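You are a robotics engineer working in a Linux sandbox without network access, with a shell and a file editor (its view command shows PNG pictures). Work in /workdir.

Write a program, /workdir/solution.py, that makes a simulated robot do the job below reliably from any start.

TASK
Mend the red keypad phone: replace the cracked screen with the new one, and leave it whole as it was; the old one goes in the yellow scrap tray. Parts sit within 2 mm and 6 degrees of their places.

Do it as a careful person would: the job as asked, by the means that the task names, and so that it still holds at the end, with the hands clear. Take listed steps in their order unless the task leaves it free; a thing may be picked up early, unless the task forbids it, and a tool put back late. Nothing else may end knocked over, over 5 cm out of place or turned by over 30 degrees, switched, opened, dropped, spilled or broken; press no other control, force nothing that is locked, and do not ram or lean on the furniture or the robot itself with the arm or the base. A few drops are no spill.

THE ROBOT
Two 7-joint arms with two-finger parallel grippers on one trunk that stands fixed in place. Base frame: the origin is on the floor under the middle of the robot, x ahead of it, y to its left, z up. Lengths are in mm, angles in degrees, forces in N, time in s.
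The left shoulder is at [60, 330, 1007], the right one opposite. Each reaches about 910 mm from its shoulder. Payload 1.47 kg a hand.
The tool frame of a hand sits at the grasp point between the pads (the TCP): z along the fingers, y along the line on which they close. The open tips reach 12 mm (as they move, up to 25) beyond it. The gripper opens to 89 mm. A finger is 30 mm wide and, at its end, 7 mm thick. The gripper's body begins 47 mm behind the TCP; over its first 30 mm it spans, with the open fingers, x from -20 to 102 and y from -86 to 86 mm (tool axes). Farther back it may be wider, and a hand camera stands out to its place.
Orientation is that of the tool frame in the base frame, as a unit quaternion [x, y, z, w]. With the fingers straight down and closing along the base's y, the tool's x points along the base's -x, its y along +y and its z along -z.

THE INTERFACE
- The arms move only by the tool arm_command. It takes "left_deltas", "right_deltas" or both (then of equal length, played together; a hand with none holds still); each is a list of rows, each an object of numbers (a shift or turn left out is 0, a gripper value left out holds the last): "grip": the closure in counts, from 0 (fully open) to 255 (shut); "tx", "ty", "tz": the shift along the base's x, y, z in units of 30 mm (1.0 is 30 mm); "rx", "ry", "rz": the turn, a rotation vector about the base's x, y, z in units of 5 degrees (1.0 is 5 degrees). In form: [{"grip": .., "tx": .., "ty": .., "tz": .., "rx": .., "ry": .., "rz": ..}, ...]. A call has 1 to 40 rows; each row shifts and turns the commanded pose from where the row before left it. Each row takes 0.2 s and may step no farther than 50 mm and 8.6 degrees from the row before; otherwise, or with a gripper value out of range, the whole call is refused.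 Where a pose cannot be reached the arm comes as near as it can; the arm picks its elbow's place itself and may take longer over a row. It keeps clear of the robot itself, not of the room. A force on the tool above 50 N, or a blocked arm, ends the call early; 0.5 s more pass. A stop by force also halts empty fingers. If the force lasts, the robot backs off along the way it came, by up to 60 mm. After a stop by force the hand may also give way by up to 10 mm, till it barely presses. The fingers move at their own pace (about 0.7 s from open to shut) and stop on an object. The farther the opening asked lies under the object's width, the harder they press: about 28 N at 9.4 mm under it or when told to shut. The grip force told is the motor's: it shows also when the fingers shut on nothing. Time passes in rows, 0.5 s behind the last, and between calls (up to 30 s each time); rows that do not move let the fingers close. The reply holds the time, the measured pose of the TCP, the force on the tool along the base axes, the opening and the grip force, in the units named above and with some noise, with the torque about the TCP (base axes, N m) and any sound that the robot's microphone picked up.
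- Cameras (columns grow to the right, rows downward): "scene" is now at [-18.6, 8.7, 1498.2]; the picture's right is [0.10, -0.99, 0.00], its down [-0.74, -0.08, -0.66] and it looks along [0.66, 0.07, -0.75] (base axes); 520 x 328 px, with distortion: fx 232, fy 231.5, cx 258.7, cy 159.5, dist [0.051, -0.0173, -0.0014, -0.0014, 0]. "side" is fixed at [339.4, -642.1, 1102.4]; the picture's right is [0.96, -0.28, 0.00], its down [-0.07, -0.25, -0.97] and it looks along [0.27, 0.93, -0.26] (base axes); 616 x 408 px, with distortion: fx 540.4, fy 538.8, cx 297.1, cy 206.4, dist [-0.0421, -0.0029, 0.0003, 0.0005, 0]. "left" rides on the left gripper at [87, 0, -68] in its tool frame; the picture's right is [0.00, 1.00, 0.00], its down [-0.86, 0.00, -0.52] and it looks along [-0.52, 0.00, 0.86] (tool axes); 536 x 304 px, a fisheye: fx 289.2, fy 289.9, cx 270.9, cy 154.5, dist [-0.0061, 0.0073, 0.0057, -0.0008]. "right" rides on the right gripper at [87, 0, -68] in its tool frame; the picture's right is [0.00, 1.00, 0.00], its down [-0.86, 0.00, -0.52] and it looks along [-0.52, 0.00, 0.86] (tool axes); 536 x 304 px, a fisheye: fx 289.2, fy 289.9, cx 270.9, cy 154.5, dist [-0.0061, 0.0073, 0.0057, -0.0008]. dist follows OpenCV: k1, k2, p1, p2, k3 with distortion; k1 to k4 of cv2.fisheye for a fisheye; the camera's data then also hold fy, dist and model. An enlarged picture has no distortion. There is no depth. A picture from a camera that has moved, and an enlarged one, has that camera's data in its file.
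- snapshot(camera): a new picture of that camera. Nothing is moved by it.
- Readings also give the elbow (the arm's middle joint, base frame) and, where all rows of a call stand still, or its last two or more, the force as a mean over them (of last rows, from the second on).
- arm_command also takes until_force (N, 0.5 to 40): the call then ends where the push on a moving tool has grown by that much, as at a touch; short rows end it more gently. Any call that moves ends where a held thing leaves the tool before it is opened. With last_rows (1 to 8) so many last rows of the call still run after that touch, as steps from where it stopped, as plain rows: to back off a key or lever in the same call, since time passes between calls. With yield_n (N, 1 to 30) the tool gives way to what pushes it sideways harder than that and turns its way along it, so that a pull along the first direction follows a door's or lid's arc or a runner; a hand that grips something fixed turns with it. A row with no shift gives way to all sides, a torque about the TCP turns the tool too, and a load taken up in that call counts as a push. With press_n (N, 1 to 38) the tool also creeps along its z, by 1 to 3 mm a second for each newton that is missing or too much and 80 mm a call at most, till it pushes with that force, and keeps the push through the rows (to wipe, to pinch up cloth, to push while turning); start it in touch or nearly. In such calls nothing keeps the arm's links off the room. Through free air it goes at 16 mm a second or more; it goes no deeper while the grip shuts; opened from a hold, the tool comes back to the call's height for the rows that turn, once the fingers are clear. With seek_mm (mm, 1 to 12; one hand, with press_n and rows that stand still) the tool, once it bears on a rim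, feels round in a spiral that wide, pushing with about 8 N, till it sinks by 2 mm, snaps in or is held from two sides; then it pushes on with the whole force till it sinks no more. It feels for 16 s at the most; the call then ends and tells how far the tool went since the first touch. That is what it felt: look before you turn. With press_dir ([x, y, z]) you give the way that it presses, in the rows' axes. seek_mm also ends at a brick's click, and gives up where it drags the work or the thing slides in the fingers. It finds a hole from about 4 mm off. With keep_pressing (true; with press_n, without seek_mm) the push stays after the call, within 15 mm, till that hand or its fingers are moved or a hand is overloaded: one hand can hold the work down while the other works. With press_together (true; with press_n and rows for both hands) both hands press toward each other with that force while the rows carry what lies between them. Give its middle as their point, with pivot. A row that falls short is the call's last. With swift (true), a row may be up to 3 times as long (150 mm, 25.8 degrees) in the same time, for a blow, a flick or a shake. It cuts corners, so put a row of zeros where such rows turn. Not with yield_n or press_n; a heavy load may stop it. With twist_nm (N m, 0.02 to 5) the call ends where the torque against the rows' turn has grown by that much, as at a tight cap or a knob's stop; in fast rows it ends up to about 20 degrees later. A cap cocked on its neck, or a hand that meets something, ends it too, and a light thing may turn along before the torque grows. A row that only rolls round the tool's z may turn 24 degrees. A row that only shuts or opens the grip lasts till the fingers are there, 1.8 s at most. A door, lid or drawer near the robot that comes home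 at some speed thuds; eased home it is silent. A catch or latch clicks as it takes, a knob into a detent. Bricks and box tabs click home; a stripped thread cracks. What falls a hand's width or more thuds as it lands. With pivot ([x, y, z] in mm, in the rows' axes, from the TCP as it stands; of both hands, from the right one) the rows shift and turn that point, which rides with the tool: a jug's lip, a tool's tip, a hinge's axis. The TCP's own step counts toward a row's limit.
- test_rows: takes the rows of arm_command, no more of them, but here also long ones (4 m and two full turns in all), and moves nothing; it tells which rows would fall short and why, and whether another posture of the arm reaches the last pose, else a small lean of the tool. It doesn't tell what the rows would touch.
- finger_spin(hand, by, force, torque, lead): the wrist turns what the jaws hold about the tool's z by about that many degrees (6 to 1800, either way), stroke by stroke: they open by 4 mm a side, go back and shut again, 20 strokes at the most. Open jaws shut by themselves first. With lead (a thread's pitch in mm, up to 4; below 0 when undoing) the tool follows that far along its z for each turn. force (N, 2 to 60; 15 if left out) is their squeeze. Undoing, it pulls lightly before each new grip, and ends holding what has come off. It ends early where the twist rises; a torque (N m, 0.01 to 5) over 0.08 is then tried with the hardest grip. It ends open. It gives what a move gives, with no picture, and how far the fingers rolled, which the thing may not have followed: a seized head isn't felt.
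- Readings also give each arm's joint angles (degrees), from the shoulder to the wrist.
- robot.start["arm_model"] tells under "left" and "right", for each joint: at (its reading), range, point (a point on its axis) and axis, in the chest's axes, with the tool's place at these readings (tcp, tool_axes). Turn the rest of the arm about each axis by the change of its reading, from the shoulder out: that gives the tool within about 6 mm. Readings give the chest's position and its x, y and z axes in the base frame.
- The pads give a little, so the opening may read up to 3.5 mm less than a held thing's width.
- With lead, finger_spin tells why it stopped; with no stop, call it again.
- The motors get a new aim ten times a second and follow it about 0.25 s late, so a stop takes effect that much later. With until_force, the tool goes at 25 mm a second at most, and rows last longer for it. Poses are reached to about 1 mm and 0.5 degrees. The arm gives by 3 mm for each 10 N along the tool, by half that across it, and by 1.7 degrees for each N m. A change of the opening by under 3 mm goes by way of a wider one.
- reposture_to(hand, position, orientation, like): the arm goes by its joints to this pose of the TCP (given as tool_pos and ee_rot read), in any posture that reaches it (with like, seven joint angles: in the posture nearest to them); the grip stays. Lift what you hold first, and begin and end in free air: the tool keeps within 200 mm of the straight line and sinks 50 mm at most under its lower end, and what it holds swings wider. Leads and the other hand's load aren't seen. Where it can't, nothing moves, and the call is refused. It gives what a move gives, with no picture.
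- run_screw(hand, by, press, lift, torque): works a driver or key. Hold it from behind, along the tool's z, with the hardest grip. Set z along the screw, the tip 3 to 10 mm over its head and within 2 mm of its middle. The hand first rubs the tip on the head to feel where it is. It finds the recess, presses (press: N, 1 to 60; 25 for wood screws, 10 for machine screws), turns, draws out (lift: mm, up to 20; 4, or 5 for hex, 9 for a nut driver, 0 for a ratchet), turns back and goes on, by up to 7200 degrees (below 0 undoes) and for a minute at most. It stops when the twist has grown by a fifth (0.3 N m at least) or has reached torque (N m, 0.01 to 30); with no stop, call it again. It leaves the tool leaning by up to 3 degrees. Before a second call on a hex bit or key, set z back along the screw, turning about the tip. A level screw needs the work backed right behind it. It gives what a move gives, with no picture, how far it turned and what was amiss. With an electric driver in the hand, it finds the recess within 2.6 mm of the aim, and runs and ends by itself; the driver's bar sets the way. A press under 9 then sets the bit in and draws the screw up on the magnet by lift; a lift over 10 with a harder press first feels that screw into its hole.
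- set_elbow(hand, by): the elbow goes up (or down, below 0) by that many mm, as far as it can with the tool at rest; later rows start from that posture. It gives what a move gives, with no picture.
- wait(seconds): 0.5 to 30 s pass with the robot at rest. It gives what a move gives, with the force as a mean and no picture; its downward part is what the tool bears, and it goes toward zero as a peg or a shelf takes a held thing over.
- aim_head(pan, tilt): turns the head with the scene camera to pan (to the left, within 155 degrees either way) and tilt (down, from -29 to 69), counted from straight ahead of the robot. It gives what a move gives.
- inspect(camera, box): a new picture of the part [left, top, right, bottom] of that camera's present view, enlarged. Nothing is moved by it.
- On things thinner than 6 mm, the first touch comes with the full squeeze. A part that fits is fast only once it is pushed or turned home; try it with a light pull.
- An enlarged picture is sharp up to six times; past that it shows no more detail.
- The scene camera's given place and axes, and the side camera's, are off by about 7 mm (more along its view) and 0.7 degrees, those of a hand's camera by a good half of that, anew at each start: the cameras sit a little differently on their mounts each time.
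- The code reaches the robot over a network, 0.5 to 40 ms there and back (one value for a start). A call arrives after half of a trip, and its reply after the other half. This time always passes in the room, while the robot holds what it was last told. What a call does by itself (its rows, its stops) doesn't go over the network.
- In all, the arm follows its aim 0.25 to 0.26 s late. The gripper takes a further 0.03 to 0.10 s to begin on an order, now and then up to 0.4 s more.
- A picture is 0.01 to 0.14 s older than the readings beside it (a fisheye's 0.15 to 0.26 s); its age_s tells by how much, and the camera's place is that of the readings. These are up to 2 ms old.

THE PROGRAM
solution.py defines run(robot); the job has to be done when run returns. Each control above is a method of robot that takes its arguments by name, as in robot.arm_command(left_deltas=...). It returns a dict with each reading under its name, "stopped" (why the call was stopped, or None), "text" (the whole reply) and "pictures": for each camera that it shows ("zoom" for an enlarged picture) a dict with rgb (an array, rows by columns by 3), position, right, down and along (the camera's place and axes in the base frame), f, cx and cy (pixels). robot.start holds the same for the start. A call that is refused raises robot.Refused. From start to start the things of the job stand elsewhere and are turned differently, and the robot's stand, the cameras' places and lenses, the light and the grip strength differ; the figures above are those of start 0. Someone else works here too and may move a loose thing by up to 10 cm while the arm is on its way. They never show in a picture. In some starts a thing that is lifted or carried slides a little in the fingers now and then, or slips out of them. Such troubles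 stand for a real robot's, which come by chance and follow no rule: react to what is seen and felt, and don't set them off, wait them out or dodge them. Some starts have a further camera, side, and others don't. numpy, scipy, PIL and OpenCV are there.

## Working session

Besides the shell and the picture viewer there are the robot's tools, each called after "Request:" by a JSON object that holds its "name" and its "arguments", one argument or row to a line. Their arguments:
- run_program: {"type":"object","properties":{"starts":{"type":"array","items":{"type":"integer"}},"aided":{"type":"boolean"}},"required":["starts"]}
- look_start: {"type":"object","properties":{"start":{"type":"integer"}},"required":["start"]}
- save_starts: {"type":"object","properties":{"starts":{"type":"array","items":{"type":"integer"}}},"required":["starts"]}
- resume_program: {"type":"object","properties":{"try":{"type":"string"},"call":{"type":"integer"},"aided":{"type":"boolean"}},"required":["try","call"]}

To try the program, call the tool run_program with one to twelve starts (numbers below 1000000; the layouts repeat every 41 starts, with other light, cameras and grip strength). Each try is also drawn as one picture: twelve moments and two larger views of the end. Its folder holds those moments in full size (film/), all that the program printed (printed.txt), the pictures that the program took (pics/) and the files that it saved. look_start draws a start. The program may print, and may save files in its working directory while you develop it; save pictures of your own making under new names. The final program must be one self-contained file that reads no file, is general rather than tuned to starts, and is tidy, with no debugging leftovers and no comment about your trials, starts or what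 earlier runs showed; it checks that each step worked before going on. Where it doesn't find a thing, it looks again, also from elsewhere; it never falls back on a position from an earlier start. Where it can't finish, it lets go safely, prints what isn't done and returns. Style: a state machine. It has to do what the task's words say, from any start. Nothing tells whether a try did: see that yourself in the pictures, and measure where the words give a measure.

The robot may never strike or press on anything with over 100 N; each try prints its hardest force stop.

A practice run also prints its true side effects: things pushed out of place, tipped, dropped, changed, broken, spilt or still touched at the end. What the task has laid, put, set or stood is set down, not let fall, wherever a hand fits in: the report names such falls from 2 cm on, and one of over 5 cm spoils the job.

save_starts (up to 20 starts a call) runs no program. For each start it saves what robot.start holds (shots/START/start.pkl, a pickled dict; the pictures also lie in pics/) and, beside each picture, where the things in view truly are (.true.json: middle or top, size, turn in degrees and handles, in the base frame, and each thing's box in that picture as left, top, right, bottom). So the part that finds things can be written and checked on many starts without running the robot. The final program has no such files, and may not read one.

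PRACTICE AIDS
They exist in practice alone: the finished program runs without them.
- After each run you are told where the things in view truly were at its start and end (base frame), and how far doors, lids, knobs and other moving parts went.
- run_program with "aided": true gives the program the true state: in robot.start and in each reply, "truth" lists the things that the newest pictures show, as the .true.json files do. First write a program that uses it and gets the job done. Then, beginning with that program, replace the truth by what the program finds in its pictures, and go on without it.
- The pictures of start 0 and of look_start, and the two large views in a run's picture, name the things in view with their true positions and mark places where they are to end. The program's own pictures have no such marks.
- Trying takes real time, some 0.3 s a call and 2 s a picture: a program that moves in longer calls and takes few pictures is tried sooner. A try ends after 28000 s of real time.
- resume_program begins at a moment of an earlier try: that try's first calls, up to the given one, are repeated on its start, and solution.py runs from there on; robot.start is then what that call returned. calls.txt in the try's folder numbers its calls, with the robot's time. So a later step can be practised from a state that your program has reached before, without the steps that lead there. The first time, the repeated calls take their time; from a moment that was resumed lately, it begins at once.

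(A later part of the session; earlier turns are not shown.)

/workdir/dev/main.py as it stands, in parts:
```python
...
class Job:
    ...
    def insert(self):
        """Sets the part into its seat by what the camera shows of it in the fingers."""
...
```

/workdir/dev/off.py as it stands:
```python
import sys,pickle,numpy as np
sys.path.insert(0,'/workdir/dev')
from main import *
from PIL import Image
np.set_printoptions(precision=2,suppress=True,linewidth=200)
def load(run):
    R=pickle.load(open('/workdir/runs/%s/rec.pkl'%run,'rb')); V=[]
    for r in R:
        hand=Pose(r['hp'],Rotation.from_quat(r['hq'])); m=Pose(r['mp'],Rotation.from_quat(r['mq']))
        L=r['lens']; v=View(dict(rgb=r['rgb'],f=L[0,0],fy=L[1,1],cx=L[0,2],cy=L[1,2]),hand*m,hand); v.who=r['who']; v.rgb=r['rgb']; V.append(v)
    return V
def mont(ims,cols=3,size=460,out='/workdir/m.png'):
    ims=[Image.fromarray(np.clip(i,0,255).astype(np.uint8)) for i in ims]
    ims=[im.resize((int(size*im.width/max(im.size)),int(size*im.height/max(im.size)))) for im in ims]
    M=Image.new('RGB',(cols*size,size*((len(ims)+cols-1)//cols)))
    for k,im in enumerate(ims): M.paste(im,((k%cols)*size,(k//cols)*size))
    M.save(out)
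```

```bash
cd /workdir; cut -c1-230 runs/022_start0/printed.txt | grep -n "posture" | head -70; echo; cut -c1-230 runs/022_start0/printed.txt | awk '/== scrap/{f=1} f' | head -230
```

```text
4:    posture [24.7, -5.8, -0.2, 113.1, -0.1, 72.8, -155.5] -> [35.9, 22.5, -23.0, 94.8, 7.1, 55.0, 11.6]
6:    posture [3.1, 40.7, 4.9, 74.7, 13.4, 63.7, -89.0] -> [11.1, 40.8, -6.7, 74.6, 21.7, 65.0, -93.2]
152:    posture [75.5, 8.4, -60.6, 91.0, 3.1, 69.6, 15.3] -> [47.8, 4.9, -29.5, 91.2, -2.9, 69.5, 19.3]
359:    posture [9.0, 7.3, 3.4, 127.0, -0.9, 45.9, -77.0] -> [9.1, 7.6, 3.4, 126.5, -1.0, 46.0, -76.9]
377:    posture [20.0, 3.5, 2.2, 133.2, -3.7, 38.1, 24.9] -> [20.0, 3.7, 2.1, 133.3, -4.3, 37.4, 25.3]
382:    posture [6.0, 8.1, 6.5, 126.2, -1.5, 46.3, -76.8] -> [6.0, 8.0, 6.5, 126.1, -1.5, 46.5, -76.8]
404:    posture [8.1, 7.7, 4.3, 126.2, -0.6, 46.7, -77.7] -> [8.0, 7.8, 4.3, 126.3, -0.6, 46.5, -77.8]
426:    posture [7.9, 7.7, 4.3, 126.8, -0.6, 46.0, -77.4] -> [8.0, 7.8, 4.4, 126.3, -0.6, 46.3, -77.2]
448:    posture [8.3, 7.7, 4.2, 126.6, -1.1, 46.0, -76.9] -> [8.3, 7.9, 4.2, 126.2, -1.1, 46.2, -76.9]
466:    posture [22.0, 3.6, 0.1, 133.3, -4.0, 37.6, 25.4] -> [22.0, 3.8, 0.2, 133.1, -4.0, 37.7, 25.5]
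471:    posture [7.5, 7.6, 5.1, 126.6, -1.2, 46.2, -77.2] -> [7.5, 8.0, 5.1, 126.2, -1.2, 46.3, -77.2]
489:    posture [21.8, 3.8, 0.3, 133.0, -3.5, 37.9, 24.7] -> [21.8, 3.9, 0.3, 133.0, -3.6, 37.8, 24.7]
494:    posture [7.2, 7.8, 5.1, 126.7, -0.9, 45.7, -77.5] -> [7.3, 7.9, 5.2, 126.3, -1.0, 46.0, -77.3]
516:    posture [8.1, 8.0, 4.4, 126.2, -1.3, 46.1, -76.6] -> [7.9, 7.7, 4.5, 126.5, -0.7, 45.9, -77.6]
534:    posture [21.8, 3.5, 0.2, 133.4, -3.7, 37.5, 24.8] -> [21.9, 3.8, 0.2, 133.2, -3.7, 37.5, 25.0]

== scrap t=250 elbow_y<=255 [19.8, 52.5, -15.5, 68.9, 31.5, 60.4, -95.8]
    fit check_hold 1 [52] [679.79  30.12 774.74] r[-0.33 -0.23 -0.2 ] d [ 0.01 -0.09  0.06 -0.3  -0.06  0.05]
    hold [-0.04 -0.03  0.52 -0.05 -0.8  -0.01] w 44.4 gf 24.7 seat 
    scan find_tray scrap tray 0.48 [683.28  32.72 740.02] r[ 0.    0.   83.86]
    feel 25.9 F3.5 went 27.4 False
      ! t=259.7 [680.4  30.6 771.5] F [-0.1, -0.3, 0.5] w 44.4 ['touch']
    feel 6.6 F2.5 went 3.1 True
== release t=260 elbow_y<=204 [31.7, 54.1, -14.6, 71.5, 31.3, 53.5, -85.1]
== look t=262 elbow_y<=202 [31.8, 52.9, -14.7, 71.6, 30.8, 54.6, -84.6]
    scan locate cracked screen 0.95 [679.83  31.15 742.02] r[ 0.    0.   -0.23]
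    scan locate cracked screen 0.96 [679.81  31.18 742.02] r[ 0.    0.   -0.23]
    fit locate 1 [54] [680.35  31.14 744.02] r[ 0.74  0.26 -0.26] d [ 0.54 -0.03  2.    0.74  0.26 -0.03]
    fit locate 2 [54, 55] [680.25  30.98 743.78] r[-0.86  0.06 -0.18] d [-0.1  -0.16 -0.24 -1.61 -0.2   0.08]
== judge t=271 elbow_y<=205 [57.4, 40.6, -43.6, 95.3, 31.1, 47.4, 3.4]
    pose [680.25  30.98 743.78] r[-0.86  0.06 -0.18] seat 
    posture [75.5, 8.4, -60.6, 91.0, 3.1, 69.6, 15.3] -> [47.8, 4.9, -29.5, 91.2, -2.9, 69.5, 19.3]
    scan find_tray scrap tray 0.60 [680.45  31.76 740.02] r[ 0.    0.   -0.14]
cracked screen: in the tray
== look t=278 elbow_y<=296 [47.9, 4.7, -29.6, 91.6, -2.7, 69.1, 19.7]
== search t=278 elbow_y<=-1000000000 [47.9, 4.7, -29.6, 91.6, -2.7, 69.1, 19.7]
    scan find_tray scrap tray 0.60 [680.45  31.74 740.02] r[ 0.    0.   -0.14]
    scan search new screen 0.73 [557.83 -56.34 742.02] r[0.   0.   9.86]
    scan locate new screen 0.88 [558.86 -54.36 742.02] r[ 0.    0.   15.86]
    scan locate new screen 0.91 [558.55 -53.15 742.41] r[16.89  2.35 15.74]
    fit locate 1 [58] [559.65 -53.24 745.83] r[16.69 -2.42 15.65] d [ 1.03  0.64  3.39 -0.85 -4.63  0.6 ]
    fit locate 2 [58, 59] [559.7  -53.21 746.4 ] r[16.93 -2.55 15.64] d [ 0.1   0.16  0.54  0.22 -0.16  0.  ]
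== judge t=292 elbow_y<=296 [52.0, 21.0, -17.8, 114.5, 0.8, 37.0, 35.4]
    pose [559.7  -53.21 746.4 ] r[16.93 -2.55 15.64] seat [-162.74 -213.44   -9.62   16.93   -2.53   15.78]
== grasp t=292 elbow_y<=-1000000000 [52.0, 21.0, -17.8, 114.5, 0.8, 37.0, 35.4]
    fit grasp 3 [58, 59, 60] [559.76 -53.18 746.48] r[17.06 -2.32 15.6 ] d [ 0.08  0.03  0.07  0.16  0.19 -0.07]
    aligned [ 0.1   0.02  0.06 -0.01 -0.05 -0.18]
    fit grasp 1 [61] [559.51 -53.04 746.21] r[17.14 -2.17 15.59] d [-0.23  0.13 -0.3   0.1   0.14 -0.03]
== lift t=305 elbow_y<=221 [40.5, 44.4, -1.4, 86.0, -5.0, 48.3, -32.3]
    fit check_hold 1 [62] [559.5  -52.06 781.39] r[16.65 -2.81 15.67] d [ 0.36  0.89 -0.29 -0.63 -0.34  0.4 ]
    hold [ 1.23  0.21  0.05 -0.43 -0.63  0.3 ] w 44.3 gf 25.4 seat [-162.93 -212.28   25.37   16.65   -2.79   15.81]
== insert t=309 elbow_y<=183 [40.3, 40.9, -1.1, 85.7, -5.0, 52.1, -32.6]
    fit check_hold 1 [63] [723.01 159.67 773.5 ] r[ 0.03 -0.23 -0.15] d [ 0.05 -0.01  0.05  0.04 -0.32  0.  ]
    hold [ 1.19  0.1   0.09 -0.74 -0.59  0.22] w 44.3 gf 25.3 seat [ 0.04 -0.15 17.48  0.03 -0.23 -0.  ]
    aligned [-0.29 -0.23  0.15 -0.16  0.3  -0.07]
    feel 7.3 F2.5 went 5.7 False
    fit check_hold 1 [64] [723.12 160.22 756.1 ] r[-0.08  0.01 -0.15] d [ 0.03 -0.   -0.   -0.01 -0.23 -0.03]
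    hold [ 1.19  0.03  0.09 -0.95 -0.61  0.13] w 44.3 gf 25.0 seat [ 0.15  0.4   0.08 -0.08  0.01 -0.  ]
== release t=322 elbow_y<=302 [4.8, 54.4, 9.0, 67.6, 8.6, 57.0, -85.1]
== look t=324 elbow_y<=300 [4.7, 53.4, 9.0, 67.5, 8.6, 58.2, -84.8]
    scan locate new screen 0.88 [722.16 159.43 754.02] r[ 0.    0.   -0.14]
    scan locate new screen 0.89 [722.2  159.43 754.02] r[ 0.    0.   -0.14]
    fit locate 1 [65] [722.51 159.58 755.19] r[-0.09 -0.18 -0.29] d [ 0.31  0.15  1.16 -0.08 -0.18 -0.16]
    fit locate 2 [65, 66] [722.72 159.78 755.9 ] r[ 0.66 -0.22 -0.47] d [ 0.21  0.2   0.71  0.74 -0.03 -0.17]
== judge t=332 elbow_y<=305 [32.3, 38.1, -16.8, 86.0, 9.3, 47.8, 14.1]
    pose [722.72 159.78 755.9 ] r[ 0.66 -0.22 -0.47] seat [-0.25 -0.03 -0.13  0.66 -0.21 -0.32]
new screen: in the phone
== look t=332 elbow_y<=-1000000000 [32.3, 38.1, -16.8, 86.0, 9.3, 47.8, 14.1]
    scan locate board 0.94 [544.97 307.82 740.04] r[0.   0.   0.03]
    scan locate board 0.96 [544.92 307.85 740.04] r[0.   0.   0.03]
    fit locate 1 [67] [545.16 308.14 740.34] r[ 0.06 -0.03 -0.  ] d [ 0.24  0.29  0.3   0.06 -0.03 -0.03]
    fit locate 2 [67, 68] [545.35 308.16 740.58] r[ 0.11 -0.15 -0.02] d [ 0.18  0.02  0.24  0.06 -0.12 -0.01]
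== judge t=339 elbow_y<=314 [31.6, 5.9, -18.6, 135.3, 0.3, 31.3, 12.8]
    pose [545.35 308.16 740.58] r[ 0.11 -0.15 -0.02] seat [-154.99  147.9   -21.44    0.11   -0.15    0.13]
== grasp t=339 elbow_y<=-1000000000 [31.6, 5.9, -18.6, 135.3, 0.3, 31.3, 12.8]
    fit grasp 3 [67, 68, 69] [545.33 308.26 740.2 ] r[-0.07  0.06  0.01] d [-0.02  0.09 -0.39 -0.18  0.2   0.03]
    aligned [ 0.14 -0.2   0.24 -0.16  0.06 -0.22]
    fit grasp 1 [70] [545.51 308.12 740.22] r[-0.08  0.04 -0.03] d [ 0.18 -0.13  0.03 -0.02 -0.02 -0.04]
== lift t=354 elbow_y<=303 [22.1, 24.4, -19.2, 123.1, 14.1, 34.5, -7.1]
    fit check_hold 1 [71] [545.02 308.52 773.31] r[-0.24  0.03  0.01] d [ 0.19  0.01  0.15 -0.09 -0.11 -0.18]
    hold [-0.13  0.03  0.17  0.09 -0.11 -0.18] w 26.0 gf 25.1 seat [-155.33  148.25   11.29   -0.24    0.03    0.16]
== insert t=358 elbow_y<=294 [23.0, 19.9, -20.7, 122.9, 11.3, 38.9, -5.3]
    fit check_hold 1 [72] [698.4  159.51 773.39] r[-0.29  0.05  0.01] d [-0.01 -0.   -0.02 -0.05  0.01 -0.  ]
    hold [-0.12  0.05  0.15  0.14 -0.1  -0.18] w 26.0 gf 25.5 seat [-1.57 -0.36 11.37 -0.29  0.05  0.16]
    aligned [ 0.46  0.41  0.52  0.32 -0.13 -0.31]
      ! t=368.9 [706.9 157.5 788.9] F [-1.0, 1.3, 0.2] w 26.0 ['touch']
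    feel 9.0 F2.5 went 7.2 True
    fit check_hold 1 [73] [699.93 159.8  762.34] r[0.31 0.2  0.11] d [ 0.01 -0.01  0.01 -0.04 -0.01  0.02]
    hold [-0.13  0.07  0.16  0.18 -0.11 -0.16] w 26.0 gf 25.9 seat [-0.04 -0.08  0.32  0.31  0.2   0.26]
== release t=370 elbow_y<=237 [24.2, 52.4, -14.4, 69.8, 12.7, 59.6, 9.0]
== look t=372 elbow_y<=234 [24.2, 51.5, -14.5, 69.5, 12.4, 60.8, 9.2]
    scan locate board 0.98 [699.68 159.69 762.32] r[0.   0.   0.18]
    scan locate board 0.99 [699.64 159.7  762.32] r[0.   0.   0.18]
    fit locate 1 [74] [699.7  159.67 762.3 ] r[ 0.07 -0.01  0.17] d [ 0.06 -0.03 -0.01  0.07 -0.01 -0.  ]
    fit locate 2 [74, 75] [699.52 159.83 761.64] r[-0.12  0.27  0.17] d [-0.18  0.16 -0.66 -0.19  0.28 -0.  ]
== judge t=378 elbow_y<=256 [28.1, 29.9, -17.4, 98.8, 9.2, 43.1, 7.1]
    pose [699.52 159.83 761.64] r[-0.12  0.27  0.17] seat [-0.45 -0.05 -0.38 -0.12  0.27  0.32]
board: in the phone
== look t=378 elbow_y<=-1000000000 [28.1, 29.9, -17.4, 98.8, 9.2, 43.1, 7.1]
    scan locate inner frame 0.98 [684.96 357.33 739.54] r[ 0.   0.  -0.1]
    scan locate inner frame 0.98 [684.93 357.35 739.54] r[ 0.   0.  -0.1]
    fit locate 1 [76] [685.06 357.01 739.85] r[-0.16 -0.   -0.18] d [ 0.13 -0.34  0.3  -0.16 -0.   -0.07]
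    fit locate 2 [76, 77] [685.18 357.05 739.89] r[ 0.02 -0.06 -0.14] d [ 0.13  0.04  0.04  0.18 -0.06  0.04]
== judge t=386 elbow_y<=305 [22.1, 26.1, -18.9, 106.9, 11.6, 38.8, -2.8]
    pose [685.18 357.05 739.89] r[ 0.02 -0.06 -0.14] seat [-15.28 197.14 -17.13   0.02  -0.06   0.  ]
== grasp t=386 elbow_y<=-1000000000 [22.1, 26.1, -18.9, 106.9, 11.6, 38.8, -2.8]
    fit grasp 3 [76, 77, 78] [685.23 356.96 739.72] r[-0.11  0.07 -0.14] d [ 0.04 -0.08 -0.17 -0.13  0.13  0.  ]
    aligned [-0.08 -0.05  0.42 -0.01  0.41 -0.37]
    fit grasp 1 [79] [685.37 356.58 739.72] r[-0.   -0.03 -0.15] d [ 0.14 -0.39 -0.    0.11 -0.09 -0.01]
== lift t=404 elbow_y<=307 [10.0, 45.0, -16.0, 87.4, 15.1, 49.4, -11.1]
    fit check_hold 1 [80] [684.87 357.55 775.87] r[-0.16 -0.08  0.14] d [ 0.32 -0.1   0.07 -0.06  0.03 -0.09]
    hold [-0.33 -0.07  0.07  0.06  0.03 -0.09] w 54.3 gf 25.8 seat [-15.6  197.64  18.85  -0.16  -0.08   0.28]
== insert t=409 elbow_y<=302 [10.3, 41.5, -16.7, 87.0, 13.9, 53.2, -10.5]
      ! t=412.0 [698.1 158.8 801.6] F [0.1, 0.3, 0.0] w 43.8 ['stopped in row 10 (left hand): the held thing left the tool; the commanded pose is now the measured one']
== recover t=412 elbow_y<=236 [25.3, 49.0, -15.2, 73.9, 13.1, 58.7, 8.4]
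inner frame: slipped out of the fingers
== look t=413 elbow_y<=233 [25.4, 47.2, -15.4, 73.5, 12.6, 60.8, 8.7]
    scan locate inner frame 0.96 [698.77 160.89 754.02] r[0.   0.   0.02]
    scan locate inner frame 0.98 [700.5  159.45 760.02] r[0.   0.   0.02]
    fit locate 1 [81] [700.12 159.82 758.39] r[-0.01 -0.06  0.23] d [-0.38  0.37 -1.63 -0.01 -0.06  0.2 ]
    fit locate 2 [81, 82] [700.13 159.73 758.73] r[-0.02 -0.24  0.22] d [ 0.01 -0.09  0.33 -0.   -0.18 -0.01]
== judge t=419 elbow_y<=255 [28.9, 29.2, -18.5, 98.0, 9.4, 44.9, 7.1]
    pose [700.13 159.73 758.73] r[-0.02 -0.24  0.22] seat [ 0.16 -0.14  1.7  -0.02 -0.24  0.36]
== grasp t=419 elbow_y<=-1000000000 [28.9, 29.2, -18.5, 98.0, 9.4, 44.9, 7.1]
    fit grasp 3 [81, 82, 83] [700.08 159.75 758.42] r[-0.03 -0.08  0.2 ] d [-0.05  0.02 -0.3  -0.02  0.16 -0.01]
    aligned [ 0.18 -0.23 -0.08  0.26 -0.08  0.2 ]
    fit grasp 1 [84] [700.19 159.67 758.18] r[-0.02 -0.07  0.23] d [ 0.11 -0.08 -0.24  0.02  0.    0.02]
== lift t=433 elbow_y<=255 [24.1, 50.5, -13.9, 73.7, 13.1, 57.2, 8.1]
    fit check_hold 1 [85] [700.81 159.31 773.91] r[ 0.07 -0.14 -0.01] d [ 0.67 -0.07  0.11  0.32 -0.25 -0.06]
    hold [-0.55 -0.23  0.11 -0.32 -0.25 -0.06] w 54.0 gf 25.9 seat [ 0.84 -0.56 16.88  0.07 -0.14  0.13]
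== insert t=436 elbow_y<=237 [24.2, 49.3, -14.1, 73.2, 12.7, 58.9, 8.3]
    fit check_hold 1 [86] [700.47 159.88 773.2 ] r[ 0.06  0.34 -0.03] d [-0.02  0.04 -0.01  0.14  0.02  0.  ]
    hold [-0.53 -0.25  0.1  -0.46 -0.23 -0.06] w 54.0 gf 25.6 seat [ 0.5   0.   16.18  0.06  0.34  0.12]
    aligned [-0.53  0.73  0.03 -0.11  0.12  0.26]
      ! t=445.6 [699.8 159.  787.1] F [-0.4, 1.5, -0.1] w 54.0 ['touch']
    feel 13.5 F2.5 went 9.6 True
      ! t=447.3 [699.8 159.9 784.6] F [0.3, 1.2, -2.8] w 54.0 ['heard: snap', 'touch']
    feel 4.9 F5.0 went 2.5 True
    fit check_hold 1 [87] [700.25 159.6  756.8 ] r[-0.09 -0.   -0.3 ] d [-0.11  0.03 -0.1   0.07  0.06  0.01]
    hold [-0.45 -0.25 -0.   -0.53 -0.17 -0.05] w 54.0 gf 25.4 seat [ 0.28 -0.27 -0.22 -0.09 -0.   -0.15]
      ! t=451.2 [699.8 159.9 784.5] F [-0.2, 1.4, -0.4] w 54.0 ['touch']
    feel 12.0 F14.0 went 0.1 True
      ! t=452.6 [699.8 159.9 784.5] F [0.4, 1.2, -0.1] w 54.0 ['touch']
      ! t=454.6 [699.9 159.9 784.5] F [-2.2, 2.7, 0.3] w 54.0 ['touch']
    feel 6.0 F7.0 went 0.0 True
== release t=455 elbow_y<=243 [23.6, 50.5, -13.3, 73.8, 12.9, 57.0, 7.7]
== look t=457 elbow_y<=238 [23.8, 49.4, -13.4, 73.7, 12.6, 58.2, 8.0]
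    scan locate inner frame 0.98 [699.79 159.92 756.7 ] r[ 0.    0.   -0.39]
    scan locate inner frame 0.99 [699.84 159.95 756.7 ] r[ 0.    0.   -0.39]
    fit locate 1 [88] [700.1  159.8  757.25] r[ 0.05 -0.04 -0.29] d [ 0.26 -0.14  0.56  0.05 -0.04  0.1 ]
    fit locate 2 [88, 89] [700.05 159.75 757.51] r[ 0.04 -0.21 -0.31] d [-0.05 -0.05  0.25 -0.01 -0.16 -0.02]
== judge t=464 elbow_y<=258 [27.9, 29.2, -17.1, 98.4, 8.4, 44.2, 8.3]
    pose [700.05 159.75 757.51] r[ 0.04 -0.21 -0.31] seat [ 0.08 -0.13  0.48  0.04 -0.21 -0.17]
inner frame: in the phone
== look t=464 elbow_y<=-1000000000 [27.9, 29.2, -17.1, 98.4, 8.4, 44.2, 8.3]
    scan locate battery 0.95 [589.48 231.03 742.02] r[  0.   0. -58.]
    scan locate battery 0.96 [589.52 231.07 742.02] r[  0.   0. -58.]
    fit locate 1 [90] [589.02 231.   739.8 ] r[ -0.15   0.18 -57.97] d [-0.21 -0.47 -2.22 -0.21  0.08  0.03]
    fit locate 2 [90, 91] [589.03 231.   739.72] r[ -0.09   0.26 -57.98] d [ 0.    0.01 -0.08  0.01  0.09 -0.01]
== judge t=471 elbow_y<=291 [36.0, 14.9, -16.6, 124.2, 1.3, 32.3, 19.6]
    pose [589.03 231.   739.72] r[ -0.09   0.26 -57.98] seat [-97.12  70.85 -29.3   -0.09   0.26 -57.84]
== grasp t=471 elbow_y<=-1000000000 [36.0, 14.9, -16.6, 124.2, 1.3, 32.3, 19.6]
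    fit grasp 3 [90, 91, 92] [588.94 230.99 739.56] r[ -0.06   0.27 -57.99] d [-0.04 -0.08 -0.15  0.02  0.02 -0.01]
    aligned [ 0.43  0.15  0.06 -0.09 -0.05  0.01]
      ! t=484.6 [589.6 230.9 772.7] F [0.0, -0.8, -0.2] w 44.5 ['touch']
    fit grasp 1 [93] [588.67 230.73 739.8 ] r[ -0.09   0.15 -57.98] d [ 0.08 -0.37  0.24  0.03 -0.12  0.01]
battery: the fingers found no room
== look t=487 elbow_y<=286 [18.1, 26.0, -8.1, 111.1, 5.2, 43.6, -51.0]
    scan locate battery 0.96 [589.41 231.01 742.02] r[  0.     0.   -57.99]
    scan locate battery 0.96 [589.38 231.   742.02] r[  0.     0.   -57.99]
    fit locate 1 [94] [588.83 230.9  739.83] r[ -0.16   0.2  -57.98] d [-0.21 -0.52 -2.2  -0.23  0.09  0.01]
    fit locate 2 [94, 95] [588.87 230.91 739.61] r[  0.01   0.33 -57.98] d [ 0.02  0.04 -0.22  0.09  0.18 -0.01]
== judge t=494 elbow_y<=292 [34.6, 14.8, -15.3, 124.0, 0.7, 32.3, 19.6]
    pose [588.87 230.91 739.61] r[  0.01   0.33 -57.98] seat [-97.28  70.76 -29.42   0.01   0.33 -57.84]
== grasp t=494 elbow_y<=-1000000000 [34.6, 14.8, -15.3, 124.0, 0.7, 32.3, 19.6]
    fit grasp 3 [94, 95, 96] [588.81 230.97 739.27] r[ -0.18   0.02 -57.98] d [-0.08 -0.02 -0.34 -0.02 -0.35  0.  ]
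    aligned [ 0.2   0.51  0.07 -0.12 -0.08 -0.08]
    fit grasp 1 [97] [588.78 231.21 739.84] r[ -0.22   0.01 -58.01] d [-0.22  0.1   0.57 -0.03 -0.02 -0.03]
== lift t=513 elbow_y<=274 [39.0, 34.2, -30.5, 111.1, 25.9, 41.9, 115.1]
    fit check_hold 1 [98] [587.94 230.62 780.83] r[ -0.51   0.22 -58.02] d [-0.26 -0.01  0.13  0.09  0.05 -0.1 ]
    hold [-0.23  0.05  0.13  0.09 -0.05 -0.1 ] w 33.7 gf 24.7 seat [-98.21  70.47  11.81  -0.51   0.22 -57.87]
== set_down t=518 elbow_y<=235 [40.9, 29.4, -33.1, 110.8, 22.3, 46.5, 117.4]
    fit check_hold 1 [99] [514.74 230.72 782.45] r[ -0.39   0.36 -50.4 ] d [-0.09  0.01  0.11  0.03  0.01 -0.  ]
    hold [-0.32  0.05  0.24  0.13 -0.07 -0.11] w 33.7 gf 23.8 seat [-171.41   70.39   13.42   -0.39    0.36  -50.26]
    feel 37.3 F3.5 went 37.3 False
      ! t=525.8 [515.1 230.4 766.3] F [-0.4, 0.3, 1.6] w 33.7 ['touch']
    feel 8.2 F2.5 went 5.3 True
== release t=526 elbow_y<=254 [48.6, 24.0, -35.5, 128.5, 25.1, 34.2, 124.4]
== look t=528 elbow_y<=239 [49.6, 22.2, -36.9, 128.7, 23.3, 35.5, 125.7]
    scan locate battery 0.94 [514.26 229.91 739.94] r[  0.    0.  -49.9]
    scan locate battery 0.97 [514.29 229.96 739.94] r[  0.    0.  -49.9]
    fit locate 1 [100] [514.23 230.06 739.95] r[ -0.12   0.16 -49.92] d [-0.12  0.02  0.01 -0.17  0.09 -0.02]
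    fit locate 2 [100, 101] [514.09 230.05 739.53] r[  0.01   0.43 -49.96] d [-0.08 -0.11 -0.42  0.01  0.29 -0.04]
== judge t=537 elbow_y<=304 [44.4, 5.6, -22.1, 134.0, -0.6, 35.6, 22.6]
    pose [514.09 230.05 739.53] r[  0.01   0.43 -49.96] seat [-172.05   69.71  -29.49    0.01    0.43  -49.82]
== grasp t=537 elbow_y<=-1000000000 [44.4, 5.6, -22.1, 134.0, -0.6, 35.6, 22.6]
    fit grasp 3 [100, 101, 102] [514.13 230.08 739.48] r[ -0.23   0.07 -49.9 ] d [ 0.01  0.05 -0.05 -0.07 -0.41  0.06]
    aligned [-0.44  0.24 -0.02  0.09 -0.37  0.15]
    fit grasp 1 [103] [513.8  230.41 739.66] r[ -0.22   0.01 -49.94] d [-0.46 -0.04  0.18  0.04 -0.06 -0.03]
== lift t=556 elbow_y<=292 [46.3, 23.2, -33.3, 128.9, 23.8, 33.6, 125.0]
    fit check_hold 1 [104] [514.13 230.13 781.89] r[ -0.27   0.11 -50.33] d [-0.4  -0.03 -0.21  0.06  0.42 -0.39]
    hold [-0.21  0.06 -0.21  0.06 -0.42 -0.39] w 33.9 gf 24.9 seat [-172.02   69.79   12.87   -0.27    0.11  -50.18]
== set_down t=561 elbow_y<=253 [49.5, 16.8, -37.5, 128.7, 17.1, 38.9, 129.9]
    fit check_hold 1 [105] [515.38 230.5  782.38] r[ 0.19 -0.49 49.99] d [ 0.07  0.04 -0.01  0.06 -0.1  -0.01]
    hold [-0.18  0.05 -0.22  0.12 -0.31 -0.4 ] w 33.9 gf 25.5 seat [-170.76   70.16   13.36    0.19   -0.49   50.14]
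    feel 37.2 F3.5 went 37.4 False
      ! t=574.8 [514.6 230.6 766.9] F [0.8, 0.1, -0.1] w 33.9 ['touch']
    feel 7.8 F2.5 went 4.9 True
== release t=575 elbow_y<=304 [13.5, 18.9, -1.0, 130.2, -0.4, 30.3, -116.7]
== look t=578 elbow_y<=298 [13.4, 17.3, -0.9, 130.1, -0.5, 32.1, -116.7]
    scan locate battery 0.95 [515.2  231.26 740.08] r[ 0.    0.   50.02]
    scan locate battery 0.96 [515.11 231.24 740.08] r[ 0.    0.   50.02]
    fit locate 1 [106] [515.11 231.1  739.97] r[ 0.09 -0.08 50.1 ] d [-0.12 -0.09 -0.11  0.05 -0.11  0.08]
    fit locate 2 [106, 107] [514.73 231.03 738.93] r[ 0.42  0.51 50.19] d [-0.3   0.24 -1.04  0.53  0.39  0.1 ]
== judge t=588 elbow_y<=312 [26.6, 5.6, -4.6, 134.3, -2.8, 34.4, 24.1]
    pose [514.73 231.03 738.93] r[ 0.42  0.51 50.19] seat [-171.42   70.69  -30.09    0.41    0.51   50.34]
== grasp t=588 elbow_y<=-1000000000 [26.6, 5.6, -4.6, 134.3, -2.8, 34.4, 24.1]
    fit grasp 3 [106, 107, 108] [514.79 231.02 739.12] r[ 0.37  0.36 50.2 ] d [ 0.03 -0.05  0.19 -0.1  -0.11  0.01]
    aligned [-0.32  0.03  0.08  0.26  0.07  0.08]
    fit grasp 1 [109] [514.87 230.83 739.75] r[ 0.15  0.04 50.12] d [-0.09 -0.17  0.63 -0.33 -0.19 -0.08]
== lift t=602 elbow_y<=302 [18.9, 19.9, -6.3, 129.2, 3.4, 31.4, -29.9]
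    fit check_hold 1 [110] [515.59 230.36 782.81] r[ 0.07 -0.03 50.09] d [-0.12 -0.07  0.26 -0.6   0.01 -0.02]
    hold [ 0.18 -0.11  0.27  0.01 -0.6  -0.02] w 52.0 gf 25.1 seat [-170.56   70.02   13.78    0.07   -0.03   50.23]
== set_down t=607 elbow_y<=298 [19.1, 14.1, -6.7, 128.5, 2.1, 37.9, -29.0]
    fit check_hold 1 [111] [514.83 230.64 782.08] r[ 0.06 -0.1  -0.36] d [-0.01  0.03 -0.03  0.02  0.01 -0.01]
    hold [ 0.21 -0.11  0.24  0.03 -0.58 -0.03] w 52.0 gf 24.7 seat [-171.32   70.3    13.06    0.06   -0.1    -0.22]
    feel 37.0 F3.5 went 36.4 False
      ! t=615.4 [514.7 229.9 764.1] F [0.0, 0.1, 0.2] w 52.0 ['touch']
    feel 8.6 F2.5 went 5.9 True
== release t=615 elbow_y<=306 [12.1, 19.6, 0.5, 129.7, -1.4, 30.7, -76.7]
== look t=618 elbow_y<=301 [12.0, 17.8, 0.6, 129.7, -1.3, 32.5, -76.7]
    scan locate battery 0.91 [514.91 230.75 739.78] r[ 0.    0.   -0.43]
    scan locate battery 0.97 [514.88 230.67 739.78] r[ 0.    0.   -0.43]
    fit locate 1 [112] [514.78 230.54 739.68] r[-0.03  0.04 -0.37] d [-0.09 -0.13 -0.09 -0.03  0.04  0.06]
    fit locate 2 [112, 113] [514.9  230.54 739.61] r[ 0.16  0.1  -0.38] d [ 0.12  0.   -0.07  0.19  0.06 -0.01]
== judge t=626 elbow_y<=312 [23.2, 5.7, -1.4, 133.8, -3.5, 35.3, 24.5]
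    pose [514.9  230.54 739.61] r[ 0.16  0.1  -0.38] seat [-171.25   70.21  -29.41    0.16    0.1    -0.24]
== grasp t=626 elbow_y<=-1000000000 [23.2, 5.7, -1.4, 133.8, -3.5, 35.3, 24.5]
    posture [9.0, 7.3, 3.4, 127.0, -0.9, 45.9, -77.0] -> [9.1, 7.6, 3.4, 126.5, -1.0, 46.0, -76.9]
    fit grasp 3 [112, 113, 114] [514.58 230.62 738.99] r[ 0.37  0.21 -0.34] d [-0.32  0.07 -0.62  0.21  0.11  0.04]
    aligned [-0.3  -0.39  0.05  0.21  0.04  0.15]
    fit grasp 1 [115] [514.81 230.04 739.56] r[ 0.09  0.02 -0.31] d [ 0.23 -0.58  0.57 -0.28 -0.19  0.03]
== lift t=646 elbow_y<=313 [9.1, 19.7, 3.2, 129.6, -2.6, 30.9, -76.1]
    fit check_hold 1 [116] [514.61 230.46 782.69] r[ 0.01  0.1  -0.65] d [-0.13 -0.09  0.65 -0.36 -0.03 -0.19]
    hold [ 0.06 -0.14  0.65 -0.03 -0.36 -0.19] w 52.0 gf 25.0 seat [-171.53   70.13   13.67    0.01    0.1    -0.51]
== set_down t=651 elbow_y<=308 [8.6, 13.8, 3.8, 129.0, -1.9, 37.4, -76.7]
```

```bash
cd /workdir; cut -c1-230 runs/022_start0/printed.txt | awk '/== scrap/{exit} {print}' | grep -v "scan locate" | head -130; python3 - <<'E'
import sys; sys.path.insert(0,'dev')
from off import *
V=load('022_start0')
mont([V[i].rgb for i in (56,57,90,92,93,97)])
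E
```

```text
== find_phone t=0 elbow_y<=-1000000000 
    scan find_phone phone 0.69 [661.18 165.14 740.  ] r[0. 0. 0.]
== measure_phone t=3 elbow_y<=-1000000000 
    posture [24.7, -5.8, -0.2, 113.1, -0.1, 72.8, -155.5] -> [35.9, 22.5, -23.0, 94.8, 7.1, 55.0, 11.6]
    scan measure_phone phone 0.67 [703.   157.99 740.  ] r[0. 0. 0.]
    posture [3.1, 40.7, 4.9, 74.7, 13.4, 63.7, -89.0] -> [11.1, 40.8, -6.7, 74.6, 21.7, 65.0, -93.2]
    cal (array([-3.64,  3.25,  4.44, -0.06,  0.08,  0.49]), '[699.97 159.87 740.02] r[ 0.    0.   -0.14]')
phone found at [700.  159.9 740. ]
    scan find_tray scrap tray 0.71 [680.33  31.54 740.02] r[ 0.    0.   -0.14]
== look t=39 elbow_y<=312 [51.4, 5.2, -33.2, 91.5, -2.3, 69.1, 19.0]
== learn t=39 elbow_y<=-1000000000 [51.4, 5.2, -33.2, 91.5, -2.3, 69.1, 19.0]
    learnt cover 5 [18.2 18.2 18.1 18.1 18.1]
== judge t=48 elbow_y<=227 [46.1, 36.2, -32.8, 90.8, 20.0, 50.1, 8.3]
    pose [699.97 159.87 759.02] r[ 0.    0.   -0.14] seat 
== grasp t=48 elbow_y<=-1000000000 [46.1, 36.2, -32.8, 90.8, 20.0, 50.1, 8.3]
    can_reach True every row is in reach
    fit grasp 4 [10, 9, 8, 11] [699.98 159.91 759.16] r[ 0.08 -0.06 -0.16] d [ 0.01  0.04  0.14  0.08 -0.06 -0.02]
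    aligned [-0.13  0.05 -0.14  0.26  0.17  0.3 ]
    fit grasp 1 [12] [700.01 159.69 759.22] r[ 0.22 -0.12 -0.18] d [ 0.03 -0.23  0.05  0.13 -0.06 -0.02]
== lift t=66 elbow_y<=218 [33.4, 53.1, -28.1, 73.8, 26.2, 58.9, 1.6]
      ! t=68.5 [700.1 160.2 809.5] F [0.0, 0.5, 0.8] w 58.7 ['heard: pop']
    fit check_hold 1 [13] [700.94 160.06 783.54] r[ 0.09 -0.28 -0.21] d [ 0.77 -0.14  0.34  0.09 -0.13 -0.13]
    hold [-0.71 -0.18  0.34 -0.09 -0.13 -0.13] w 58.7 gf 25.0 seat 
== set_down t=70 elbow_y<=210 [33.4, 51.3, -28.6, 72.8, 25.0, 61.7, 2.2]
    fit check_hold 1 [14] [684.08 267.43 783.23] r[-0.02  0.19 -0.21] d [-0.1   0.04 -0.01  0.04  0.13 -0.05]
    hold [-0.67 -0.16  0.33 -0.13 -0.   -0.18] w 58.7 gf 24.8 seat 
    feel 38.2 F3.5 went 38.2 False
      ! t=77.8 [684.3 268.4 766.4] F [0.1, 0.1, 0.0] w 58.7 ['touch']
    feel 8.0 F2.5 went 4.6 True
== release t=78 elbow_y<=244 [27.6, 48.4, -29.0, 86.3, 27.6, 52.0, -10.3]
== look t=81 elbow_y<=239 [27.9, 47.2, -29.3, 86.4, 27.0, 53.1, -9.9]
    fit locate 1 [15] [684.72 268.41 740.39] r[-0.24 -0.35 -0.38] d [ 0.06 -0.11 -0.05 -0.24 -0.35 -0.09]
    fit locate 2 [15, 16] [684.84 268.57 740.11] r[ 0.27 -0.65 -0.38] d [ 0.12  0.16 -0.28  0.51 -0.3  -0.01]
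== judge t=88 elbow_y<=244 [43.8, 31.7, -34.3, 101.8, 21.4, 43.7, 0.7]
    pose [684.84 268.57 740.11] r[ 0.27 -0.65 -0.38] seat 
cover: on the bench
== look t=88 elbow_y<=-1000000000 [43.8, 31.7, -34.3, 101.8, 21.4, 43.7, 0.7]
== learn t=88 elbow_y<=-1000000000 [43.8, 31.7, -34.3, 101.8, 21.4, 43.7, 0.7]
    learnt battery 14 [6.3 6.2 6.2 6.3 6.2 6.3 6.3 6.2 6.3 6.3 6.3 6.3 6.3 6.3]
== judge t=94 elbow_y<=224 [43.9, 30.6, -35.4, 101.0, 20.7, 45.7, 0.5]
    pose [685.97 159.91 769.02] r[ 0.    0.   -0.14] seat 
== grasp t=94 elbow_y<=-1000000000 [43.9, 30.6, -35.4, 101.0, 20.7, 45.7, 0.5]
    fit grasp 4 [19, 18, 17, 20] [685.92 159.87 768.82] r[-0.04  0.19 -0.14] d [-0.05 -0.04 -0.21 -0.04  0.19  0.  ]
    aligned [-0.14 -0.7   0.12 -0.3  -0.15  0.09]
    fit grasp 1 [21] [686.1  159.75 768.97] r[-0.06  0.09 -0.16] d [ 0.18 -0.12  0.15 -0.02 -0.1  -0.02]
== lift t=109 elbow_y<=224 [34.2, 50.0, -27.8, 77.2, 25.0, 59.2, 1.7]
    fit check_hold 1 [22] [686.16 159.84 780.2 ] r[-0.33 -0.01 -0.45] d [ 0.01 -0.12 -0.21 -0.03 -0.54 -0.23]
    hold [ 0.25 -0.1  -0.21  0.03 -0.54 -0.23] w 33.9 gf 25.0 seat 
== set_down t=112 elbow_y<=210 [34.3, 48.9, -28.1, 77.1, 24.5, 60.3, 1.9]
      ! t=114.1 [583.7 218.4 808.2] F [-0.4, -0.2, -0.1] w 23.8 ['stopped in row 7 (left hand): the held thing left the tool; the commanded pose is now the measured one']
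== recover t=114 elbow_y<=227 [42.8, 29.2, -33.6, 111.1, 22.2, 46.7, -3.3]
battery: slipped out of the fingers
== look t=115 elbow_y<=235 [43.5, 27.1, -34.5, 110.6, 20.5, 48.9, -2.1]
    fit locate 1 [23] None 
== search t=117 elbow_y<=268 [52.0, 13.5, -40.0, 129.2, 12.1, 31.2, 3.4]
    scan find_tray scrap tray 0.71 [680.68  31.56 740.02] r[ 0.    0.   -0.14]
    scan search battery 0.90 [589.37 231.23 742.02] r[ -0.    -0.   -60.14]
    fit locate 1 [25] [588.93 230.93 740.09] r[ -0.41   0.11 -57.92] d [-1.85  1.24 -1.96 12.26 11.26 -1.74]
    fit locate 2 [25, 26] [588.85 230.95 739.46] r[  0.06   0.52 -58.  ] d [-0.06 -0.05 -0.63  0.2   0.56 -0.08]
== judge t=130 elbow_y<=291 [55.7, 18.1, -37.0, 123.7, 13.2, 33.0, 10.6]
    pose [588.85 230.95 739.46] r[  0.06   0.52 -58.  ] seat 
battery: on the bench
== look t=130 elbow_y<=-1000000000 [55.7, 18.1, -37.0, 123.7, 13.2, 33.0, 10.6]
== learn t=130 elbow_y<=-1000000000 [55.7, 18.1, -37.0, 123.7, 13.2, 33.0, 10.6]
    learnt inner frame 15 [16.4 16.7 16.6 16.4 16.6 16.4 16.4 12.5 12.5 12.5 12.6 12.7 12.6 12.6 12.7]
== judge t=138 elbow_y<=233 [46.4, 37.6, -33.7, 90.2, 21.9, 49.6, 6.9]
    pose [699.97 159.87 757.02] r[ 0.    0.   -0.14] seat 
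== grasp t=138 elbow_y<=-1000000000 [46.4, 37.6, -33.7, 90.2, 21.9, 49.6, 6.9]
    fit grasp 4 [29, 28, 27, 30] [699.99 159.83 757.06] r[-0.05 -0.07 -0.15] d [ 0.02 -0.05  0.03 -0.05 -0.07 -0.  ]
    aligned [ 0.07 -0.33 -0.24  0.17  0.04 -0.03]
    fit grasp 1 [31] [700.01 159.91 757.04] r[-0.03 -0.08 -0.14] d [ 0.02  0.08 -0.02  0.02 -0.01  0.  ]
== lift t=152 elbow_y<=214 [32.8, 53.3, -27.5, 73.2, 25.7, 59.2, 1.7]
      ! t=154.3 [699.1 160.4 802.2] F [-0.7, -0.6, -0.2] w 54.0 ['heard: pop']
    fit check_hold 1 [32] [699.29 160.05 774.58] r[-0.27 -0.06 -0.16] d [ 0.19 -0.09  0.38  0.06 -0.06 -0.05]
    hold [-0.17 -0.12  0.38 -0.06 -0.06 -0.05] w 54.0 gf 25.1 seat 
== set_down t=155 elbow_y<=212 [32.9, 51.6, -27.8, 73.2, 25.0, 60.9, 2.0]
    fit check_hold 1 [33] [684.77 357.56 773.96] r[-0.27 -0.04 -0.15] d [-0.03  0.   -0.02 -0.01  0.03 -0.  ]
    hold [-0.15 -0.11  0.36 -0.05 -0.03 -0.05] w 54.0 gf 24.8 seat 
    feel 28.7 F3.5 went 29.4 False
    feel 7.3 F2.5 went 4.9 False
== release t=164 elbow_y<=274 [20.5, 48.7, -30.4, 86.3, 28.8, 52.7, -19.1]
== look t=167 elbow_y<=269 [20.7, 47.7, -30.7, 86.2, 28.2, 54.0, -18.7]
    fit locate 1 [34] [685.15 357.01 739.89] r[-0.15 -0.04 -0.19] d [ 0.08 -0.35  0.13 -0.15 -0.04 -0.02]
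    fit locate 2 [34, 35] [685.18 357.07 739.54] r[ 0.22  0.06 -0.1 ] d [ 0.03  0.06 -0.35  0.37  0.1   0.09]
== judge t=173 elbow_y<=272 [35.4, 29.2, -33.7, 106.8, 23.2, 40.2, -10.1]
    pose [685.18 357.07 739.54] r[ 0.22  0.06 -0.1 ] seat 
inner frame: on the bench
== look t=173 elbow_y<=-1000000000 [35.4, 29.2, -33.7, 106.8, 23.2, 40.2, -10.1]
== learn t=173 elbow_y<=-1000000000 [35.4, 29.2, -33.7, 106.8, 23.2, 40.2, -10.1]
    learnt board 12 [5.2 5.2 5.2 5.3 5.3 5.3 1.9 1.9 1.9 2.  2.1 2.1]
== judge t=181 elbow_y<=230 [46.4, 37.3, -32.9, 92.0, 21.8, 47.5, 6.9]
    pose [699.97 159.87 762.02] r[ 0.    0.   -0.14] seat 
== grasp t=181 elbow_y<=-1000000000 [46.4, 37.3, -32.9, 92.0, 21.8, 47.5, 6.9]
    fit grasp 4 [38, 37, 36, 39] [699.97 159.86 761.94] r[-0.05  0.06 -0.15] d [-0.   -0.01 -0.09 -0.05  0.06 -0.01]
    aligned [ 0.8   0.47 -0.82 -0.07  0.06 -0.49]
      ! t=194.6 [707.5 158.5 787.8] F [0.7, -0.7, 0.8] w 35.1 ['touch']
    fit grasp 1 [40] [700.11 159.83 762.08] r[-0.09  0.08 -0.16] d [ 0.15 -0.03  0.15 -0.04  0.02 -0.01]
== lift t=197 elbow_y<=213 [31.6, 54.9, -27.0, 69.3, 25.1, 61.5, 3.0]
    fit check_hold 1 [41] [699.29 159.89 773.54] r[-0.09  0.06 -0.09] d [-0.28  0.06  0.36 -0.02 -0.2  -0.42]
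    hold [ 0.38  0.02  0.39  0.02 -0.2  -0.42] w 26.0 gf 24.7 seat 
== set_down t=200 elbow_y<=215 [31.8, 53.7, -27.2, 69.4, 24.6, 62.5, 3.2]
    fit check_hold 1 [42] [545.1  308.49 773.45] r[-0.12  0.08 -0.06] d [ 0.01  0.    0.01 -0.02  0.01  0.03]
    hold [ 0.37  0.03  0.4   0.05 -0.19 -0.39] w 26.0 gf 25.1 seat 
    feel 29.4 F3.5 went 30.2 False
      ! t=208.4 [552.9 306.2 766.8] F [-0.8, 0.0, 0.4] w 26.0 ['touch']
    feel 7.2 F2.5 went 3.9 True
== release t=208 elbow_y<=262 [35.1, 27.5, -32.6, 122.2, 24.7, 36.7, -14.4]
== look t=211 elbow_y<=255 [35.9, 25.7, -33.6, 122.4, 23.0, 38.0, -13.7]
    fit locate 1 [43] [545.28 308.34 740.42] r[ 0.06 -0.04  0.01] d [ 0.17  0.27  0.    0.06 -0.04  0.05]
    fit locate 2 [43, 44] [545.33 308.31 740.04] r[0.1  0.1  0.03] d [ 0.05 -0.03 -0.37  0.04  0.13  0.02]
== judge t=217 elbow_y<=304 [49.9, 7.0, -36.8, 135.1, 4.0, 31.8, 10.0]
    pose [545.33 308.31 740.04] r[0.1  0.1  0.03] seat 
board: on the bench
== look t=217 elbow_y<=-1000000000 [49.9, 7.0, -36.8, 135.1, 4.0, 31.8, 10.0]
== learn t=217 elbow_y<=-1000000000 [49.9, 7.0, -36.8, 135.1, 4.0, 31.8, 10.0]
    learnt cracked screen 8 [4.8 4.8 4.8 4.8 4.9 4.9 4.5 4.7]
== judge t=227 elbow_y<=228 [42.2, 41.4, -30.5, 84.6, 21.2, 50.3, 7.1]
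    pose [722.97 159.82 756.02] r[ 0.    0.   -0.14] seat 
    scan find_tray scrap tray 0.72 [680.29  31.39 740.02] r[ 0.    0.   -0.14]
== grasp t=231 elbow_y<=292 [55.0, 5.3, -37.1, 91.2, -2.1, 69.5, 18.4]
    fit grasp 4 [47, 46, 45, 49] [722.95 159.79 755.99] r[-0.31 -0.07 -0.12] d [-0.02 -0.03 -0.03 -0.31 -0.08  0.03]
    aligned [ 0.38 -0.19 -0.65  0.26 -0.19  0.07]
    fit grasp 1 [50] [722.86 159.66 756.17] r[-0.49 -0.14 -0.08] d [-0.09 -0.13  0.18 -0.18 -0.07  0.04]
== lift t=247 elbow_y<=292 [19.8, 54.4, -15.4, 68.7, 32.2, 58.9, -96.4]
    fit check_hold 1 [51] [722.93 160.51 774.07] r[-0.44 -0.3  -0.28] d [-0.01 -0.19  0.45 -0.49  0.01 -0.05]
    hold [-0.08 -0.01  0.45  0.02 -0.49 -0.05] w 44.4 gf 25.0 seat 
```

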